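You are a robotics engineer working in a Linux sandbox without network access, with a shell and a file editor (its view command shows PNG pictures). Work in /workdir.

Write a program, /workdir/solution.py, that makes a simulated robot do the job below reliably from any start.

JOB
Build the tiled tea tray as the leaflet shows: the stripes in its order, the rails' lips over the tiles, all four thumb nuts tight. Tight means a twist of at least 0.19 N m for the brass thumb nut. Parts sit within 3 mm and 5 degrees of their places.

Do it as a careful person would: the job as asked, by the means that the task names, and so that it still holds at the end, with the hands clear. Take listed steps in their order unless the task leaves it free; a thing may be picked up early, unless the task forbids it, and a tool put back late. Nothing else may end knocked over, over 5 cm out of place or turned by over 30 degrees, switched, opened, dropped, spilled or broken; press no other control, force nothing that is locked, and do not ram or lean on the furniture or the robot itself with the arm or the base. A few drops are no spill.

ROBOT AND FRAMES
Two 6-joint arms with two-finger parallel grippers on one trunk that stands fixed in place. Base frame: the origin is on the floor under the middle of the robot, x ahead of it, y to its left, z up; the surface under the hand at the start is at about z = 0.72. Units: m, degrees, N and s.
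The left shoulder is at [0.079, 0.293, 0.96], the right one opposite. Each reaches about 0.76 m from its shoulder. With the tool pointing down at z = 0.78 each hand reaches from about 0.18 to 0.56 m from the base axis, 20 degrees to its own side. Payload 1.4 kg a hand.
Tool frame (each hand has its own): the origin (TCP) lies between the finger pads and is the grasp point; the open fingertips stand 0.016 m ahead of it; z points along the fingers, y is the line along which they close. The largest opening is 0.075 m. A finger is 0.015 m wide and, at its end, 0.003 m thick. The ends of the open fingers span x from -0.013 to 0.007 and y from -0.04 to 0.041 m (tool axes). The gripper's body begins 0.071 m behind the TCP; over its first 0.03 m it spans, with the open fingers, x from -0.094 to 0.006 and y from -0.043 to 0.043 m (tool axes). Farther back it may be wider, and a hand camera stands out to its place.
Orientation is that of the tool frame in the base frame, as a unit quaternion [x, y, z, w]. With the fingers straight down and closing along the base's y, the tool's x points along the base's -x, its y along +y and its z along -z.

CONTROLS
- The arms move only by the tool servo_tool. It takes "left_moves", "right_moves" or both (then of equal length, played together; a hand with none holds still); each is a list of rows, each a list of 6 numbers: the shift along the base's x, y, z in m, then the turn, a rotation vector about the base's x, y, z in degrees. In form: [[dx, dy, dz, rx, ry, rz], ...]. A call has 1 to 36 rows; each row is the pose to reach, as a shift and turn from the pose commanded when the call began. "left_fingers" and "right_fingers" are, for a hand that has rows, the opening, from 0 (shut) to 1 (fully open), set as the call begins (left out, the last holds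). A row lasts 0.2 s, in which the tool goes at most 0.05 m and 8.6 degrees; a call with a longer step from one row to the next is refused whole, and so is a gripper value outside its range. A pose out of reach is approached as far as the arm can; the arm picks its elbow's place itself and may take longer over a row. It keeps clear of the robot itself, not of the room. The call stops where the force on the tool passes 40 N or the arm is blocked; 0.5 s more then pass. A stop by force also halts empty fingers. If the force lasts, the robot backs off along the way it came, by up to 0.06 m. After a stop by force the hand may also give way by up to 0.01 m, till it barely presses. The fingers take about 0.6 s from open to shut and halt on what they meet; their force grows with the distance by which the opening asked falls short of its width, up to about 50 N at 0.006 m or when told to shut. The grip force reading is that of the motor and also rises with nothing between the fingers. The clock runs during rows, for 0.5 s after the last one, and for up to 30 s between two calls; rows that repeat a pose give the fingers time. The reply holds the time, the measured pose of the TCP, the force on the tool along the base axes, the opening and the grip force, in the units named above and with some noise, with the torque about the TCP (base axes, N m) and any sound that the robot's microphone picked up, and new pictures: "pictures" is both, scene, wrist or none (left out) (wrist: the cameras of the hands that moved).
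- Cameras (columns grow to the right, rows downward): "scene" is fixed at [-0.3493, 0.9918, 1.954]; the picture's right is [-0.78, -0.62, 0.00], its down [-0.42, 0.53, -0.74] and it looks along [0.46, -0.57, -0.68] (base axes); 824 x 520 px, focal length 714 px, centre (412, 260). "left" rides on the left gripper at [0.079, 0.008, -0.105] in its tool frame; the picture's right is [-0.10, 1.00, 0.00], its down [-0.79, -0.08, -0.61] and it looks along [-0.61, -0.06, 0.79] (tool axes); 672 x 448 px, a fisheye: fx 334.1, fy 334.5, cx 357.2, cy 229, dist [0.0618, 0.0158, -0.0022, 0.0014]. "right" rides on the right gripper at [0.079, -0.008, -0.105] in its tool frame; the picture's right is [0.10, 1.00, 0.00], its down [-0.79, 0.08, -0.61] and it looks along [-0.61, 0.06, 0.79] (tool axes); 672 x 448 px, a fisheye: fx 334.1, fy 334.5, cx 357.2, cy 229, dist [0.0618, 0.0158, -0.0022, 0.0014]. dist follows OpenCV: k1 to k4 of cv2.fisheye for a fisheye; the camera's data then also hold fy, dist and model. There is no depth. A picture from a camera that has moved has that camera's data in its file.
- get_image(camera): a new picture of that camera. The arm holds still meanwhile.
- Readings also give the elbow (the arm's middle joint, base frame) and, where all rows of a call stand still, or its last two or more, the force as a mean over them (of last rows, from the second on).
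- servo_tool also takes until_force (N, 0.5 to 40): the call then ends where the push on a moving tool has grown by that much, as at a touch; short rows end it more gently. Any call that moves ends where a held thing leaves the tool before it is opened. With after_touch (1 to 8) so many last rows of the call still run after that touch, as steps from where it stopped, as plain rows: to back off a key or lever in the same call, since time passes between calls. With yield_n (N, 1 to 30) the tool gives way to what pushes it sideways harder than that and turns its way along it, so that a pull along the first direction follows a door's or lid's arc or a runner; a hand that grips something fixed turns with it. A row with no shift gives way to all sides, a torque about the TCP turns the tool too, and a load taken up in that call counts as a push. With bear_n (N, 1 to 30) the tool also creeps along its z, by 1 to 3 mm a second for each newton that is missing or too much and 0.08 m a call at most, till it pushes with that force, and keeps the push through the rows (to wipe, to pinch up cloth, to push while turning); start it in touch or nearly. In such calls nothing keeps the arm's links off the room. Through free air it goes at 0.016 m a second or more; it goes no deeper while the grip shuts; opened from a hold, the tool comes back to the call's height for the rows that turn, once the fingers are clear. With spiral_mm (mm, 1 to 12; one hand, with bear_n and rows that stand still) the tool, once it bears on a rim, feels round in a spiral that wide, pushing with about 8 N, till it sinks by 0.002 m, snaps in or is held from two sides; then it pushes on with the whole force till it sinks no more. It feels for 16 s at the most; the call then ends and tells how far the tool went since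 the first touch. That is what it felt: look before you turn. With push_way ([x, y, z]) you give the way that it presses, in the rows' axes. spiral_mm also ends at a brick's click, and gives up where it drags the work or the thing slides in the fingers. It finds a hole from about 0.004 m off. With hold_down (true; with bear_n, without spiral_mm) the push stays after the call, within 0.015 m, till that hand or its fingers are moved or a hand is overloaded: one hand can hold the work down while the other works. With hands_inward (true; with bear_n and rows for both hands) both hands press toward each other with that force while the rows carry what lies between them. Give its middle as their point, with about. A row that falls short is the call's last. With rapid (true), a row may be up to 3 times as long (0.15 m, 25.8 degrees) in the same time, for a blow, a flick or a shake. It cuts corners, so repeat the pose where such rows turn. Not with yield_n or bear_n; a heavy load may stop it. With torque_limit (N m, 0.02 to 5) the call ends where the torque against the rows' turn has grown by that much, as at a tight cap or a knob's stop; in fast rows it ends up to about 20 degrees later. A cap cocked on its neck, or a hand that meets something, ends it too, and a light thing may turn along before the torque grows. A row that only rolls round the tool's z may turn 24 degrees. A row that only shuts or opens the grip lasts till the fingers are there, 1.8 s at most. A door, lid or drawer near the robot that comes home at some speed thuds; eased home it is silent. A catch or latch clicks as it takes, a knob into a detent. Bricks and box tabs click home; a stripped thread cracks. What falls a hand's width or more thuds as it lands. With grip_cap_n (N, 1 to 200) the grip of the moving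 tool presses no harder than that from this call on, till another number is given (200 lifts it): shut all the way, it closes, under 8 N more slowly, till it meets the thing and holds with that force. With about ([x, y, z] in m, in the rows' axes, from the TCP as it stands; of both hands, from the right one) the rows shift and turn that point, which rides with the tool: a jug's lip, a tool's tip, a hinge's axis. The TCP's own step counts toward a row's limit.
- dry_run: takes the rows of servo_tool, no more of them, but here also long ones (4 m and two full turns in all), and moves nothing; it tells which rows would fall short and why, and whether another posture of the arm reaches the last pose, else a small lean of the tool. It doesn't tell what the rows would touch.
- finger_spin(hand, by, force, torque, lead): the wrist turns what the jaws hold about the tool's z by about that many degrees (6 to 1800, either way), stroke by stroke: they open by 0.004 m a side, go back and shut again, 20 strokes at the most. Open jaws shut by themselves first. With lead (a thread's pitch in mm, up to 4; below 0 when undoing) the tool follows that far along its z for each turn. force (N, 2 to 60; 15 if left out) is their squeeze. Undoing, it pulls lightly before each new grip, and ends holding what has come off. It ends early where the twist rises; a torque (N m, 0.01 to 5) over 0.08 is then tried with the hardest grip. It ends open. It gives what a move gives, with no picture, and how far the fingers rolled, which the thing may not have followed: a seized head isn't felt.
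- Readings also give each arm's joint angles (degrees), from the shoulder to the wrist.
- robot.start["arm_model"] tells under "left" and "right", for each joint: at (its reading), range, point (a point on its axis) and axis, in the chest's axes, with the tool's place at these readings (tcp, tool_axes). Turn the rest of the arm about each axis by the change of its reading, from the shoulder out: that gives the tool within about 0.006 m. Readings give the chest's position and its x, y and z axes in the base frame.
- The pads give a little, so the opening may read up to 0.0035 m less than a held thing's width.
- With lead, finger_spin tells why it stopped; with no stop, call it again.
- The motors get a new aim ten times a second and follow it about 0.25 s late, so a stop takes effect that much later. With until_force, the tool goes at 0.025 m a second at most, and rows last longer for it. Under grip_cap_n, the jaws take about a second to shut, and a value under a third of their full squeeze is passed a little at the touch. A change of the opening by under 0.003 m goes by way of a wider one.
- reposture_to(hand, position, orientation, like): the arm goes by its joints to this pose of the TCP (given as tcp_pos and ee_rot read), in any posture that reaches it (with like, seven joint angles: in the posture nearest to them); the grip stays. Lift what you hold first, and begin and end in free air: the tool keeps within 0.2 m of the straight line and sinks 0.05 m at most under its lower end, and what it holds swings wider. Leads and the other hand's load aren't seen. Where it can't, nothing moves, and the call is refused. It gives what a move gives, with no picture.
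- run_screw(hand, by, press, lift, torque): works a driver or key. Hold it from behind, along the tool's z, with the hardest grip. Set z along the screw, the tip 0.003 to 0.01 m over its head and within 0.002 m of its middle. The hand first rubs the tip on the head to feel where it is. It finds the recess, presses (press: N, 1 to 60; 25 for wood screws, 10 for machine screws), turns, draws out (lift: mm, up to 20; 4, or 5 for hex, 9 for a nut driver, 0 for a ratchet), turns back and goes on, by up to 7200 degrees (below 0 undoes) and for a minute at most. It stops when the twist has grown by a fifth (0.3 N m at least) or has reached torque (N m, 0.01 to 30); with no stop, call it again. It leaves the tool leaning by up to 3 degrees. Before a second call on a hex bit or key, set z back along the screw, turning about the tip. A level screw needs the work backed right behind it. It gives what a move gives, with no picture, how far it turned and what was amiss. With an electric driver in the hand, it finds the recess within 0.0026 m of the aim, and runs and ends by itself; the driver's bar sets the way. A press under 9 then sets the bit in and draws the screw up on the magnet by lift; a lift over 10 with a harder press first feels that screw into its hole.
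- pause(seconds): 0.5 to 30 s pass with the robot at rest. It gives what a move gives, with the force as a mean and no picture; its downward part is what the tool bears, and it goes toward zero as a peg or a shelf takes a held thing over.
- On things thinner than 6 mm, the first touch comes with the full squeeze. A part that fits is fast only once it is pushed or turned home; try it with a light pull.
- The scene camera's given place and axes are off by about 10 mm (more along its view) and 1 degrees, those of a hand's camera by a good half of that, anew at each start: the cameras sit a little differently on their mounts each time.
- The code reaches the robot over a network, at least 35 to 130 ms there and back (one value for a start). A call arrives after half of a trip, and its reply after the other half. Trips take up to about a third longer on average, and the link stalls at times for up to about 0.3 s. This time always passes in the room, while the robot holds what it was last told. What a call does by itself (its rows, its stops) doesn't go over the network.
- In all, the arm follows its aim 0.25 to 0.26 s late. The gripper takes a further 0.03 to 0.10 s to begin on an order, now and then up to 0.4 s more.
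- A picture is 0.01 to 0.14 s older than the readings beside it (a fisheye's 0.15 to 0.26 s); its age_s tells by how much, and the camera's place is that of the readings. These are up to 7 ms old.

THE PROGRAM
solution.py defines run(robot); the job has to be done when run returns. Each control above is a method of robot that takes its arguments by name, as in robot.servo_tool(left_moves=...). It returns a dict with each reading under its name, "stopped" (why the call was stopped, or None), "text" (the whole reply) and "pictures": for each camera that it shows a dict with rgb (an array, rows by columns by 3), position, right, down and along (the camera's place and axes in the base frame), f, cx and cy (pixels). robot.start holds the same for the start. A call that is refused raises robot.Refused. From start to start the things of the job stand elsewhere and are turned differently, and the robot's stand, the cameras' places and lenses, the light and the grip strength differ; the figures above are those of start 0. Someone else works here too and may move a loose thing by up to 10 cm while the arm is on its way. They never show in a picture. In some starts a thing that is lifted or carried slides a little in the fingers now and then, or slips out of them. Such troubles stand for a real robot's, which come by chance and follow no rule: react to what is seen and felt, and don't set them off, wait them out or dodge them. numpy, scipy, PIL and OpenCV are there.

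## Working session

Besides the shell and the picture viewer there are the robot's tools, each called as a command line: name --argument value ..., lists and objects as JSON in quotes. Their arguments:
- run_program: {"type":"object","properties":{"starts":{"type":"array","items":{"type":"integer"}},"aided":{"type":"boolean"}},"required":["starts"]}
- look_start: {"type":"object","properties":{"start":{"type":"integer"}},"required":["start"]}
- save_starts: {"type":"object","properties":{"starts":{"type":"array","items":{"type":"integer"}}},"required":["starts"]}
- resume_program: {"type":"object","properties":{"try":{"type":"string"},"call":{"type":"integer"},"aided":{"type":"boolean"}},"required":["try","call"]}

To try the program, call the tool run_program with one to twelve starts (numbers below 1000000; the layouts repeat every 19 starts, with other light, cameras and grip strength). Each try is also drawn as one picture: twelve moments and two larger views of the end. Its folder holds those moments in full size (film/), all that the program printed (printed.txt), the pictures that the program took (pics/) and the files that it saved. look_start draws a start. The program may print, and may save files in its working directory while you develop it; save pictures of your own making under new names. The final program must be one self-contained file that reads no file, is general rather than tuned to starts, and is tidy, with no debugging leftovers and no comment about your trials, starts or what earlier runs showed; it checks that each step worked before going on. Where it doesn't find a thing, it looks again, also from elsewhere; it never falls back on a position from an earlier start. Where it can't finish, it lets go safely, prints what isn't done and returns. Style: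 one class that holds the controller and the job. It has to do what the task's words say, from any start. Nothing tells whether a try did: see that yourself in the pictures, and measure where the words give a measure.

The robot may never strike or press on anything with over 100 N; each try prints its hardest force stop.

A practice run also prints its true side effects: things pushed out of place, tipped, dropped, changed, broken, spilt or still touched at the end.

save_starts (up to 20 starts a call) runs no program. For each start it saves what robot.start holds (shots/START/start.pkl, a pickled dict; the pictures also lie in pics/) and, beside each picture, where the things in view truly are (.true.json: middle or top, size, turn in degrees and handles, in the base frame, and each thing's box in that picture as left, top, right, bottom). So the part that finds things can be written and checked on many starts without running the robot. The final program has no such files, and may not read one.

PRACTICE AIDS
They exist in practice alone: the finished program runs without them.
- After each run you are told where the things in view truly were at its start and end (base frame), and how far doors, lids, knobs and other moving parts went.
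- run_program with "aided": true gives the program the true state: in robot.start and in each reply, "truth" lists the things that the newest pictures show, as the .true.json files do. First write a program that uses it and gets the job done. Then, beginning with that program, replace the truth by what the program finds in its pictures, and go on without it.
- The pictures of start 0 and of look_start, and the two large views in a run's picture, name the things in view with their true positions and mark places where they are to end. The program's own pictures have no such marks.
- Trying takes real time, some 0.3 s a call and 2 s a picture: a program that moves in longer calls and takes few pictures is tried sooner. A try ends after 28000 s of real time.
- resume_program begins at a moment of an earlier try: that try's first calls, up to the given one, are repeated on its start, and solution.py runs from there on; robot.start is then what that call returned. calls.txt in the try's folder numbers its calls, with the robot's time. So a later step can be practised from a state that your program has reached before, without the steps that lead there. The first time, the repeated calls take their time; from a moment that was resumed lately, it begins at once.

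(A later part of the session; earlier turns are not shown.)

```bash
cd /workdir && cat src/a_geometry.py src/b_kit.py src/c_vision.py
```

```text
"""Builds the tiled tea tray: twelve tiles, two rails, two handle bars and four thumb nuts.

Parts are found and measured by fitting their outlines to the hand cameras' pictures.  The
arms' readings are corrected by a model that is fitted to pictures of the board at the start,
and again locally at every look.  Lengths are in m, angles in rad.
"""
import itertools
from types import SimpleNamespace as Record

import cv2
import numpy as np

MM, DEG = 0.001, np.pi / 180
TABLE = 0.72
SIDES = ('left', 'right')
UP = np.array([0.0, 0.0, 1.0])


# ---------------------------------------------------------------- poses (4 x 4 matrices)

def rigid(shift=(0, 0, 0), turn=(0, 0, 0)):
    pose = np.eye(4)
    pose[:3, :3] = cv2.Rodrigues(np.array(turn, float))[0]
    pose[:3, 3] = shift
    return pose


def flat_pose(x, y, z, yaw):
    return rigid((x, y, z), (0, 0, yaw))


def inverse(pose):
    out = np.eye(4)
    out[:3, :3] = pose[:3, :3].T
    out[:3, 3] = -pose[:3, :3].T @ pose[:3, 3]
    return out


def apply(pose, points):
    return np.asarray(points) @ pose[:3, :3].T + pose[:3, 3]


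def nudged(pose, step, pivot=None):
    """The pose shifted by step[:3] and turned by step[3:] about the pivot (its own origin)."""
    pivot = pose[:3, 3] if pivot is None else pivot
    motion = rigid(turn=step[3:])
    motion[:3, 3] = pivot + step[:3] - motion[:3, :3] @ pivot
    return motion @ pose


def difference(goal, pose, pivot=None):
    """The step with which nudged() takes the pose to the goal."""
    pivot, motion = pose[:3, 3] if pivot is None else pivot, goal @ inverse(pose)
    return np.r_[apply(motion, pivot) - pivot, cv2.Rodrigues(motion[:3, :3])[0].ravel()]


def raised(pose, height):
    return rigid(height * UP) @ pose


def yaw_of(pose):
    return np.arctan2(pose[1, 0], pose[0, 0])


def wrap(angle, period=2 * np.pi):
    return (angle + period / 2) % period - period / 2


def norm(vectors):
    return np.linalg.norm(vectors, axis=-1)


def unit(vectors):
    return vectors / np.maximum(norm(vectors), 1e-12)[..., None]


def without(things, *unwanted):
    return [thing for thing in things if not any(thing is other for other in unwanted)]


def frame(axes, origin):
    """A pose from three roughly orthogonal axes."""
    u, _, vt = np.linalg.svd(np.array(axes, float).T)
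    pose = rigid(origin)
    pose[:3, :3] = u @ vt
    return pose


def quaternion_pose(position, quaternion):
    vector, w = np.array(quaternion[:3], float), quaternion[3]
    return rigid(position, unit(vector) * 2 * np.arctan2(norm(vector), w))


# ---------------------------------------------------------------- the kit
# A part's frame has its origin in the middle of its underside, x along its length and z up.
# Colours are log brightness, pink against green and blue against yellow, relative to the table's wood.

COLOURS = {'walnut': (-0.75, 0.17, -0.02), 'mat': (-0.62, -0.24, 0.11), 'brass': (-0.5, -0.43, -0.9),
           'white': (0.33, 0.04, 0.20), 'beige': (0.08, 0.01, -0.05), 'grey': (-0.02, 0.05, 0.26),
           'black': (-1.05, 0.06, 0.20)}
WIDTHS = {'white': 0.030, 'beige': 0.030, 'grey': 0.016, 'black': 0.016}
STRIPES = ('white', 'grey', 'white', 'black', 'beige', 'black',
           'white', 'grey', 'beige', 'grey', 'white', 'black')  # the leaflet's, left to right
KIT = [('tile', colour) for colour in STRIPES] + [('rail', None)] * 2 + [('bar', None)] * 2 + [('nut', None)] * 4
TILE_LENGTH, TILE_HEIGHT = 0.140, 0.010
POCKET, FLOOR, FRAME_TOP = 0.282, 0.010, 0.013
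STUD_U, STUD_V, STUD_TOP, STUD_RADIUS = 0.153, 0.0825, 0.052, 0.0025
STUDS = [(u * STUD_U, v * STUD_V) for u in (-1, 1) for v in (-1, 1)]
RAIL_HEIGHT, BAR_HEIGHT = 0.014, 0.012
NUT_RADIUS, NUT_HEIGHT, NUT_RIM = 0.0128, 0.012, 0.009
MAT_HEIGHT = 0.008
HOLES = {'rail': (-STUD_U, STUD_U), 'bar': (-STUD_V, STUD_V), 'nut': (0.0,)}
CATCH = {'rail': 0.0018, 'bar': 0.0023, 'nut': 0.0013}  # how far off a hole still finds a stud's pointed tip


def polygon(corners, z, drop, colour, group=0):
    """Samples along a face's outline, given anticlockwise, with a wall of that drop below it.

    A row is: point (3), outward normal (3), drop, colour (3), group.  Sides along x are in
    the given group, sides along y in the next; negative groups are faint edges."""
    corners, rows = np.array(corners, float), []
    for a, b, wall in zip(corners, np.roll(corners, -1, 0), np.broadcast_to(drop, len(corners))):
        length, way = norm(b - a), unit(b - a)
        if length > 0.008:
            for s in np.linspace(0.0025, length - 0.0025, int(max(5, length / 0.008))):
                rows.append([*(a + s * way), z, way[1], -way[0], 0, wall, *COLOURS[colour],
                             group + (abs(way[1]) > 0.7)])
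    return np.array(rows)


def rectangle(half_x, half_y, y=0.0):
    return [(-half_x, y - half_y), (half_x, y - half_y), (half_x, y + half_y), (-half_x, y + half_y)]


def circle(x, y, z, radius, drop, colour, group, count=10):
    """Samples on a rim, as polygon() gives them; a negative radius makes it a hole."""
    return np.array([[x + radius * np.cos(a), y + radius * np.sin(a), z, np.cos(a), np.sin(a), 0,
                      drop, *COLOURS[colour], group] for a in np.arange(count) * 2 * np.pi / count])


def box(half_x, half_y, low, high, x=0.0, y=0.0):
    return [(x - half_x, y - half_y, low), (x + half_x, y + half_y, high)]


def make_part(kind, colour=None, pose=None):
    """A part of the kit, with its outline (for seeing) and its boxes (for hiding and touching).
    Its play is by how many mm its pose may be off."""
    if kind == 'tile':
        size = (TILE_LENGTH, WIDTHS[colour], TILE_HEIGHT)
        outline = [polygon(rectangle(size[0] / 2, size[1] / 2), size[2], size[2], colour)]
        boxes = [box(size[0] / 2, size[1] / 2, 0, size[2])]
    elif kind == 'rail':
        size, end, lip, side = (0.330, 0.023, RAIL_HEIGHT), 0.165, 0.141, 0.0115
        corners = [(-end, -side), (end, -side), (end, side), (lip, side), (lip, side + 0.005),
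                   (-lip, side + 0.005), (-lip, side), (-end, side)]
        drops = np.where(np.arange(8) == 4, 0.006, RAIL_HEIGHT)
        outline = [polygon(corners, RAIL_HEIGHT, drops, 'walnut')]
        outline += [circle(x, 0, RAIL_HEIGHT, -0.00355, 0, 'walnut', 2) for x in (-STUD_U, STUD_U)]
        boxes = [box(end, side, 0, RAIL_HEIGHT), box(lip, 0.0025, 0.008, RAIL_HEIGHT, y=side + 0.0025)]
    elif kind == 'bar':
        size = (0.188, 0.023, BAR_HEIGHT)
        outline = [polygon(rectangle(0.094, 0.0115), BAR_HEIGHT, BAR_HEIGHT, 'walnut')]
        outline += [circle(x, 0, BAR_HEIGHT, -0.0039, 0, 'walnut', 2) for x in (-STUD_V, STUD_V)]
        boxes = [box(0.094, 0.0115, 0, BAR_HEIGHT), box(0.045, 0.004, 0.033, 0.041)]
        boxes += [box(0.004, 0.004, BAR_HEIGHT, 0.041, x=x) for x in (-0.042, 0.042)]
    elif kind == 'nut':
        size = (2 * NUT_RADIUS, 2 * NUT_RADIUS, NUT_HEIGHT)
        outline = [circle(0, 0, NUT_HEIGHT, NUT_RADIUS, NUT_RIM, 'brass', 0, 24),
                   circle(0, 0, NUT_HEIGHT, -0.0029, 0, 'brass', 1, 8)]
        boxes = [box(x * NUT_RADIUS, y * NUT_RADIUS, 0, NUT_HEIGHT) for x, y in ((0.9, 0.42), (0.42, 0.9), (0.7, 0.7))]
    else:
        size = (0.330, 0.188, FRAME_TOP)
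        outline = [polygon(rectangle(0.165, 0.094), FRAME_TOP, FRAME_TOP, 'walnut'),
                   polygon(rectangle(0.035, 0.009, y=-0.056), FLOOR + 0.0002, 0, 'white', 2),
                   polygon(rectangle(0.141, 0.071)[::-1], FRAME_TOP, FRAME_TOP - FLOOR, 'walnut', -2)]
        outline += [circle(x, y, STUD_TOP, STUD_RADIUS, 0, 'brass', -1, 12) for x, y in STUDS]
        boxes = [box(0.165, 0.094, 0, FLOOR)]
        boxes += [box(0.165, 0.0115, 0, FRAME_TOP, y=y) for y in (-STUD_V, STUD_V)]
        boxes += [box(0.012, 0.094, 0, FRAME_TOP, x=x) for x in (-STUD_U, STUD_U)]
        boxes += [box(STUD_RADIUS, STUD_RADIUS, FLOOR, STUD_TOP, x, y) for x, y in STUDS]
    return Record(kind=kind, colour=colour, size=np.array(size), outline=np.vstack(outline),
                  boxes=np.array(boxes), pose=pose, place=None, merit=0.0,
                  play=0.0 if kind == 'board' else 1.5)


def stripe_place(index):
    """A tile's pose on the board; the pocket's slack is shared between the gaps and the two ends."""
    widths = [WIDTHS[colour] for colour in STRIPES]
    u = sum(widths[:index]) + widths[index] / 2 - sum(widths) / 2 + (index - 5.5) * 0.35 * MM
    return flat_pose(u, 0, FLOOR, np.pi / 2)

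# ---------------------------------------------------------------- pictures

FINGER_Z = np.array([-68, -50, -40, -30, -20, -10, -5, 0, 4, 8, 12, 16]) * MM
FINGER_THICKNESS = np.array([31, 23.7, 19.6, 15.45, 11.25, 7.25, 6.5, 5.6, 4.9, 4.2, 3.5, 2.7]) * MM
FINGER_BACK = -np.array([80, 65, 56.5, 47.4, 38.6, 29.7, 25.1, 20.7, 16.9, 12.2, 7.7, 3.2]) * MM
FINGER_FRONT, TIP = 0.006, 0.016
CONTRAST = np.array([[0.3, 0.4, 0.3], [1.6, -1.6, 0.0], [0.0, -1.2, 1.2]], np.float32)


def camera_pose(picture):
    return frame([picture['right'], picture['down'], picture['along']], picture['position'])


def make_view(picture, pose, wood):
    """A picture with its lens, its camera's pose and the colour that the table has in it."""
    image = cv2.GaussianBlur(np.asarray(picture['rgb']), (0, 0), 0.6)
    return Record(image=image, wood=np.asarray(wood, np.float32), pose=pose,
                  focal=np.array([picture['f'], picture.get('fy', picture['f'])]),
                  centre=np.array([picture['cx'], picture['cy']]), dist=picture.get('dist'),
                  clear=np.ones(image.shape[:2], np.uint8))


def to_pixels(view, local):
    """Pixels of points given in the camera's frame."""
    if view.dist is None:
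        return local[..., :2] / np.maximum(local[..., 2:], 1e-3) * view.focal + view.centre
    radius = np.maximum(np.hypot(local[..., 0], local[..., 1]), 1e-9)
    angle, k = np.minimum(np.arctan2(radius, local[..., 2]), 1.6), view.dist
    square = angle * angle
    bent = angle * (1 + square * (k[0] + square * (k[1] + square * (k[2] + square * k[3]))))
    return local[..., :2] * (bent / radius)[..., None] * view.focal + view.centre


def project(view, points):
    return to_pixels(view, (points - view.pose[:3, 3]) @ view.pose[:3, :3])


def sample(image, pixels, nearest=False):
    """The image's values at any array of pixels; zero outside of it."""
    grid = pixels.astype(np.float32).reshape(len(pixels), -1, 2)
    values = cv2.remap(image, grid, None, cv2.INTER_NEAREST if nearest else cv2.INTER_LINEAR)
    return values.reshape(pixels.shape[:-1] + image.shape[2:])


def balanced(view, rgb):
    """Colours scaled so that the table's wood is 1 in each channel."""
    return (rgb.astype(np.float32) + 4) / view.wood


def log_colour(rgb):
    logs = np.log(np.maximum(rgb, 0.01))
    return logs @ np.array([[0, 1, 0], [1, -1.7, 0.7], [0, -1, 1]], np.float32).T


def likeness(colour, wanted, spread=(0.7, 0.07, 0.2)):
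    """From 0 to 1: how like the wanted log colour these are, in light or in shadow."""
    scaled = (colour - np.asarray(wanted, np.float32)) / np.asarray(spread, np.float32)
    return np.exp(-0.5 * (scaled * scaled).sum(-1))


def mask_hand(view, tool, gap):
    """Marks the pixels that the hand's own fingers and body cover."""
    front = np.full_like(FINGER_Z, FINGER_FRONT)
    hulls = [[(x, y, z) for x in (-0.09, FINGER_FRONT) for y in np.linspace(-0.05, 0.05, 9)
              for z in (-0.066, -0.11)]]
    for side in (-1, 1):
        hulls.append(np.vstack([np.c_[x, side * (gap / 2 + y), FINGER_Z] for x, y in
                                ((front, 0 * front), (FINGER_BACK, 0 * front), (front, FINGER_THICKNESS))]))
    covered = np.zeros_like(view.clear)
    for hull in hulls:
        pixels = np.round(project(view, apply(tool, hull))).astype(np.int32)
        cv2.fillConvexPoly(covered, cv2.convexHull(pixels), 1)
    covered[[0, -1]] = covered[:, [0, -1]] = 1
    view.clear = 1 - cv2.dilate(covered, np.ones((7, 7), np.uint8))


def mask_part(view, part):
    """Marks the pixels that a part covers."""
    covered = np.zeros_like(view.clear)
    for low, high in part.boxes:
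        cuts = np.linspace(low[0], high[0], 2 + int((high[0] - low[0]) / 0.03))
        for ends in zip(cuts, cuts[1:]):
            corners = apply(part.pose, list(itertools.product(ends, (low[1], high[1]), (low[2], high[2]))))
            cv2.fillConvexPoly(covered, cv2.convexHull(np.round(project(view, corners)).astype(np.int32)), 1)
    view.clear = view.clear * (1 - cv2.dilate(covered, np.ones((7, 7), np.uint8)))


def hidden(points, eye, parts):
    """Which of the points lie behind a part's box, as seen from the eye."""
    frames = np.array([inverse(part.pose) for part in parts for _ in part.boxes])
    boxes = np.concatenate([part.boxes for part in parts])
    start = points @ frames[:, :3, :3].transpose(0, 2, 1) + frames[:, None, :3, 3]
    ray = (frames[:, :3, :3] @ eye + frames[:, :3, 3])[:, None] - start + 1e-9
    low, high = (boxes[:, :1] + 3e-4 - start) / ray, (boxes[:, 1:] - 3e-4 - start) / ray
    enter, leave = np.minimum(low, high).max(-1), np.maximum(low, high).min(-1)
    return ((leave > np.maximum(enter, 0)) & (enter < 1)).any(0)


def visible_outline(view, part, others):
    """The samples of a part's edges that the view shows, in the base frame."""
    rows, eye = part.outline, apply(inverse(part.pose), view.pose[:3, 3])
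    top, out, drop = rows[:, :3], rows[:, 3:6], rows[:, 6:7]
    along = np.cross(UP, out)
    across = eye - top - ((eye - top) * along).sum(1)[:, None] * along
    wall = np.maximum(view.focal[0] * drop[:, 0] * (unit(across) * out).sum(1) / norm(eye - top), 0)
    thin, wide = wall < 3, wall >= 3
    points = [top - 0.4 * drop * UP * (thin & (wall > 0))[:, None], (top - drop * UP)[wide]]
    tangents, inward = [along, along[wide]], [-out, np.tile(UP, (wide.sum(), 1))]
    noise = [np.where(thin, 0.4 + 0.3 * wall, 0.5), np.full(wide.sum(), 0.9)]
    colours, groups = [rows[:, 7:10], rows[wide, 7:10]], [rows[:, 10], np.full(wide.sum(), -1)]
    if part.kind == 'board':
        for stud in STUDS:
            sight = np.r_[eye[:2] - stud, 0]
            if norm(sight) > 0.3 * (eye[2] - STUD_TOP):
                side = np.repeat([[1], [-1]], 7, 0) * unit(np.cross(UP, sight))
                heights = np.tile(np.linspace(FRAME_TOP + 0.004, STUD_TOP - 0.004, 7), 2)
                points.append(np.r_[stud, 0] + heights[:, None] * UP + STUD_RADIUS * side)
                tangents.append(np.tile(UP, (14, 1)))
                inward.append(-side)
                noise.append(np.full(14, 0.5))
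                colours.append(np.tile(COLOURS['brass'], (14, 1)))
                groups.append(np.full(14, 4))
    points, turn = apply(part.pose, np.vstack(points)), part.pose[:3, :3].T
    inward, groups = np.vstack(inward) @ turn, np.concatenate(groups)
    keep = sample(view.clear, project(view, points), True) > 0
    if keep.any():
        close = [other for other in others if norm(other.pose[:3, 3] - part.pose[:3, 3])
                 < (other.size[0] + part.size[0]) / 2 + 4 * other.boxes[..., 2].max()]
        keep[keep] = ~hidden((points - MM * inward * (groups == 4)[:, None])[keep], view.pose[:3, 3], [part, *close])
    return Record(points=points[keep], tangents=np.vstack(tangents)[keep] @ turn,
                  inward=inward[keep], noise=np.concatenate(noise)[keep],
                  colours=np.vstack(colours)[keep], groups=groups[keep])


def find_edges(view, edge, reach):
    """Looks across each sample, by so many pixels, and notes the strongest steps of colour."""
    offsets = np.vstack([np.zeros(3), np.eye(3) * 1e-4])[:, None]
    pixels, *shifted = project(view, edge.points + offsets)
    slopes = np.stack([(other - pixels) / 1e-4 for other in shifted], -1)
    along = unit(np.einsum('nij,nj->ni', slopes, edge.tangents))
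    across = np.c_[-along[:, 1], along[:, 0]]
    slope = np.einsum('ni,nij->nj', across, slopes)
    outward = -np.sign((slope * edge.inward).sum(1))[:, None]
    across, edge.slope = across * outward, slope * outward
    steps = np.arange(-reach - 2.5, reach + 2.6, 0.5)
    line = pixels[:, None] + steps[:, None] * across[:, None]
    profile = sum(balanced(view, sample(view.image, line + k * along[:, None])) for k in (-1.5, 0, 1.5)) / 3
    jump = norm((profile[:, 4:] - profile[:, :-4]) @ CONTRAST.T)
    before, here, after = jump[:, 2:-4], jump[:, 3:-3], jump[:, 4:-2]
    contrast = here / (profile[:, :-10].mean(-1) / 2 + profile[:, 10:].mean(-1) / 2 + 0.15)
    spread = np.where(edge.colours[:, None, 2:] < -0.5, (1.0, 0.3, 0.45), (1.0, 0.09, 0.3))
    own = likeness(log_colour(profile[:, :-10]), edge.colours[:, None], spread)
    strength = (here >= before) * (here > after) * contrast ** 2 / (contrast ** 2 + 0.012)
    strength *= (0.35 + 0.65 * own) * sample(view.clear, line[:, 5:-5], True)
    place = steps[5:-5] + 0.25 * (after - before) / np.maximum(2 * here - before - after, 1e-9)
    best = np.argsort(-strength, 1)[:, :2 + int(reach) // 3]
    edge.peaks, edge.strength = np.take_along_axis(place, best, 1), np.take_along_axis(strength, best, 1)
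    return edge


def measure(view, part, others, reach):
    """The part's edges in the view; None if it is out of sight or too far off to tell much."""
    if norm(view.pose[:3, 3] - part.pose[:3, 3]) > 0.42 + 0.6 * part.size[0]:
        return None
    edge = visible_outline(view, part, others)
    return find_edges(view, edge, reach) if len(edge.points) else None


def response(edge, pivot):
    """How far, in pixels, each sample moves across its edge for a step of nudged()."""
    return np.c_[edge.slope, np.cross(edge.points - pivot, edge.slope)]


def agreement(edge, width, shift=0.0):
    """For each sample: the weight of the best step near it, and where that step lies."""
    weight = edge.strength * np.exp(-0.5 * ((edge.peaks - shift) / width) ** 2)
    best = weight.argmax(1)[:, None]
    return np.take_along_axis(weight, best, 1)[:, 0], np.take_along_axis(edge.peaks, best, 1)[:, 0]


def best_guess(score, size, count=300, rounds=5):
    """Maximises score(guesses, round) over a vector with a standard normal prior, by sampling."""
    random = np.random.default_rng(0)
    guesses = random.normal(size=(3 * count, size)) * random.uniform(0.2, 1.3, (3 * count, 1))
    for index in range(rounds):
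        best = guesses[np.argsort(-score(guesses, index))[:12]]
        jitter = random.normal(size=(count, size)) * (random.random((count, size)) < 0.7)
        guesses = np.vstack([best, best[random.integers(12, size=count)] + jitter * 0.5 * 0.55 ** index])
    return best[0]


def search_step(edges, pivot, freedom, reach):
    """The step, within the freedom (columns of standard deviations), that best meets the edges."""
    moves = np.vstack([response(edge, pivot) for edge in edges]) @ freedom
    grid = np.arange(-reach - 2, reach + 2.1, 0.5)
    rows = np.arange(len(moves)) * len(grid)

    def score(guesses, index):
        width = max(1.0, 0.2 * reach * 0.7 ** index)
        table = np.vstack([(edge.strength[:, :, None] * np.exp(
            -0.5 * ((edge.peaks[:, :, None] - grid) / width) ** 2)).max(1) for edge in edges])
        cells = np.clip((guesses @ moves.T - grid[0]) * 2 + 0.5, 0, len(grid) - 1).astype(int)
        return table.ravel()[cells + rows].sum(1) - 0.4 * (guesses ** 2).sum(1)

    return freedom @ best_guess(score, freedom.shape[1])


def movable(thing, freedom, pivot=None, expected=None):
    """A view or part that a fit may move, by its freedom, from the pose that is expected of it."""
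    pivot = thing.pose[:3, 3].copy() if pivot is None else pivot
    return thing, freedom, pivot, thing.pose if expected is None else expected


def polish(views, parts, free, others=(), widths=(1.6, 1.1, 0.9)):
    """Moves the movable views and parts till the outlines lie on the edges.
    Returns the information matrix of the fit."""
    starts = np.cumsum([0] + [freedom.shape[1] for _, freedom, _, _ in free])
    total = np.concatenate([np.linalg.pinv(freedom) @ difference(thing.pose, origin, pivot)
                            for thing, freedom, pivot, origin in free])
    for width in widths:
        information, pull = np.eye(len(total)), -total
        for view in views:
            for part in parts:
                edge = measure(view, part, [p for p in (*parts, *others) if p is not part], 3)
                if edge is None:
                    continue
                weight, offset = agreement(edge, width)
                weight = weight / (edge.noise ** 2 * 2)
                rows = np.zeros((len(weight), len(total)))
                for (thing, freedom, pivot, _), start in zip(free, starts):
                    if thing is view or thing is part:
                        sign = -1 if thing is view else 1
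                        rows[:, start:start + freedom.shape[1]] = sign * response(edge, pivot) @ freedom
                information += rows.T @ (rows * weight[:, None])
                pull += rows.T @ (weight * offset)
        total = total + np.linalg.solve(information, pull)
        for (thing, freedom, pivot, origin), start in zip(free, starts):
            thing.pose = nudged(origin, freedom @ total[start:start + freedom.shape[1]], pivot)
    return information


def freedom_of(*deviations, axes=np.eye(3)):
    """Columns for the shifts (mm) and turns (degrees) that are not zero, along the given axes."""
    scaled = np.kron(np.eye(2), axes[:3, :3]) * np.array(deviations) * np.repeat([MM, DEG], 3)
    return scaled[:, np.array(deviations) > 0]


def support(views, part, others=(), width=1.3):
    """How well each group of a part's edges is seen where it is expected: {group: (share, count)}."""
    edges = [edge for edge in (measure(view, part, others, 3) for view in views) if edge]
    if not edges:
        return {}
    weight = np.concatenate([agreement(edge, width * edge.noise[:, None] / 0.45)[0] for edge in edges])
    groups = np.concatenate([edge.groups for edge in edges])
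    return {int(g): (weight[groups == g].mean(), int((groups == g).sum())) for g in np.unique(groups) if g >= 0}


def register(view, anchors, others, freedom, pivot, reach):
    """Moves the view, within its freedom, till the anchors' outlines lie on its edges.
    Returns how well they then do, from 0 to 1, or None if too little of them is in sight."""
    def edges(reach):
        return list(filter(None, (measure(view, thing, without(others, thing), reach) for thing in anchors)))

    found, camera = edges(reach), movable(view, freedom, pivot)
    if sum(len(edge.points) for edge in found) < 20:
        return None
    view.pose = nudged(view.pose, -search_step(found, pivot, freedom, reach), pivot)
    polish([view], anchors, [camera], without(others, *anchors), (2.0, 1.2))
    weights = np.concatenate([[0.0]] + [agreement(edge, 1.3)[0][edge.groups >= 0] for edge in edges(3)])
    return weights.mean()


def wood_colour(picture):
    """The table's colour in a picture: the commonest bright, warm colour."""
    rgb = np.asarray(picture['rgb'], np.float32)[::3, ::3].reshape(-1, 3) + 4
    colour = log_colour(rgb)
    warm = (np.abs(colour[:, 2] + 0.37) < 0.17) & (np.abs(colour[:, 1] + 0.07) < 0.13)
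    warm &= colour[:, 0] > np.percentile(colour[warm, 0], 80) - 0.3
    return np.median(rgb[warm], 0)


def ground_grid(low, high, z, step):
    xs, ys = np.arange(low[0], high[0], step), np.arange(low[1], high[1], step)
    return np.stack(np.broadcast_arrays(xs[:, None], ys[None, :], z), -1)


def walnut_in(colour):
    return likeness(colour, COLOURS['walnut'], (0.8, 0.07, 0.28))


def lock_on_board(view, board, freedom):
    """Moves a view that may be far off, till the board lies on the walnut patch nearest to it.
    Returns the information matrix of the view's pose and how well the board's edges then show."""
    patches = (walnut_in(log_colour(balanced(view, cv2.GaussianBlur(view.image, (0, 0), 1.2)))) > 0.3).astype(np.uint8) * view.clear
    patches = cv2.connectedComponents(cv2.morphologyEx(patches, cv2.MORPH_OPEN, np.ones((5, 5))))[1]
    inner = apply(board.pose, ground_grid((-0.15, -0.08), (0.151, 0.081), FLOOR, 0.01))
    hits = np.bincount(sample(patches.astype(np.float32), project(view, inner), True).astype(int).ravel())
    if len(hits) < 2:
        return None, 0.0
    patch = (patches == 1 + hits[1:].argmax()).astype(np.uint8)
    patch = cv2.fillConvexPoly(patch, cv2.convexHull(cv2.findNonZero(patch)), 1)
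    border = (patch - cv2.erode(patch, np.ones((3, 3)))) * cv2.erode(view.clear, np.ones((13, 13)))
    inward = cv2.distanceTransform(1 - border, cv2.DIST_L2, 5) * (2.0 * patch - 1).astype(np.float32)
    origin, pivot, total = view.pose, view.pose[:3, 3].copy(), np.zeros(freedom.shape[1])
    for width in (40, 40, 30, 20, 14, 10, 7, 5, 4, 3):
        edge = measure(view, board, [], 1)
        if edge is None:
            return None, 0.0
        offset = sample(inward, project(view, edge.points))
        weight = np.isin(edge.groups, (0, 1)) / (width ** 2 + offset ** 2)
        rows = -response(edge, pivot) @ freedom
        total += np.linalg.solve(np.eye(len(total)) + rows.T @ (rows * weight[:, None]),
                                 rows.T @ (weight * offset) - total)
        view.pose = nudged(origin, freedom @ total, pivot)
    edge, middle = measure(view, board, [], 7), board.pose[:3, 3]
    if edge is None:
        return None, 0.0
    view.pose = nudged(view.pose, -search_step([edge], middle, freedom_of(2, 2, 2, 0.7, 0.7, 0.4), 7), middle)
    freedom = freedom_of(10, 10, 10, 3, 3, 3)
    information = polish([view], [board], [movable(view, freedom)], widths=(2, 1.5, 1.1, 0.9))
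    shares = [share for share, _ in support([view], board).values()]
    scale = np.linalg.inv(freedom)
    return scale.T @ information @ scale, np.mean(shares) if len(shares) > 3 else 0.0


def finger_outline(gap):
    """The edges of the open fingers that their camera sees, in the tool's frame."""
    points, tangents, inward = [], [], []
    for side in (-1, 1):
        z = np.linspace(-0.048, 0.0145, 40)
        thickness, back = np.interp(z, FINGER_Z, FINGER_THICKNESS), np.interp(z, FINGER_Z, FINGER_BACK)
        curves = [(np.c_[np.full(40, FINGER_FRONT), side * (gap / 2 + thickness), z], (0, -side, 0)),
                  (np.c_[back, side * (gap / 2 - 0.0004 + 0.0554 * (TIP - z)), z][6:], (1, 0, 0)),
                  (np.array([(FINGER_FRONT, side * (gap / 2 + y), TIP) for y in np.linspace(0.001, 0.002, 5)]),
                   (0, 0, -1))]
        for curve, way in curves:
            points.append(curve)
            tangents.append(unit(np.gradient(curve, axis=0)))
            inward.append(np.tile(way, (len(curve), 1)))
    points = np.vstack(points)
    return Record(points=points, tangents=np.vstack(tangents), inward=np.vstack(inward),
                  colours=np.tile((-1.7, 0.04, 0.2), (len(points), 1)))


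def fit_mount(view, gap):
    """The camera's true pose in the tool's frame.  The view is a mean of pictures with open
    fingers, and its pose the nominal mount."""
    edge, nominal = finger_outline(gap), view.pose
    shade = cv2.GaussianBlur(np.clip(np.log(balanced(view, view.image)[..., 0]), -1.7, -0.7), (0, 0), 2)
    inside, outside = (edge.points + d * edge.inward for d in (0.0015, -0.0025))
    shifts = np.eye(3) * 0.008

    def score(guesses, _):
        moved = (guesses @ shifts)[:, None]
        step = sample(shade, project(view, outside - moved)) - sample(shade, project(view, inside - moved))
        return step.sum(1) - 0.5 * (guesses ** 2).sum(1)

    freedom = freedom_of(10, 10, 10, 0.5, 0.5, 0.5)
    total = np.r_[best_guess(score, 3, 400, 6) @ shifts / 0.010, 0, 0, 0]
    for width in (4, 3, 2, 1.5, 1, 1):
        view.pose = nudged(nominal, freedom @ total)
        weight, offset = agreement(find_edges(view, edge, 2 * width + 1), width)
        rows = -response(edge, view.pose[:3, 3]) @ freedom
        total += np.linalg.solve(np.eye(6) + rows.T @ (rows * weight[:, None]), rows.T @ (weight * offset) - total)
    return nudged(nominal, freedom @ total), weight.mean()
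```

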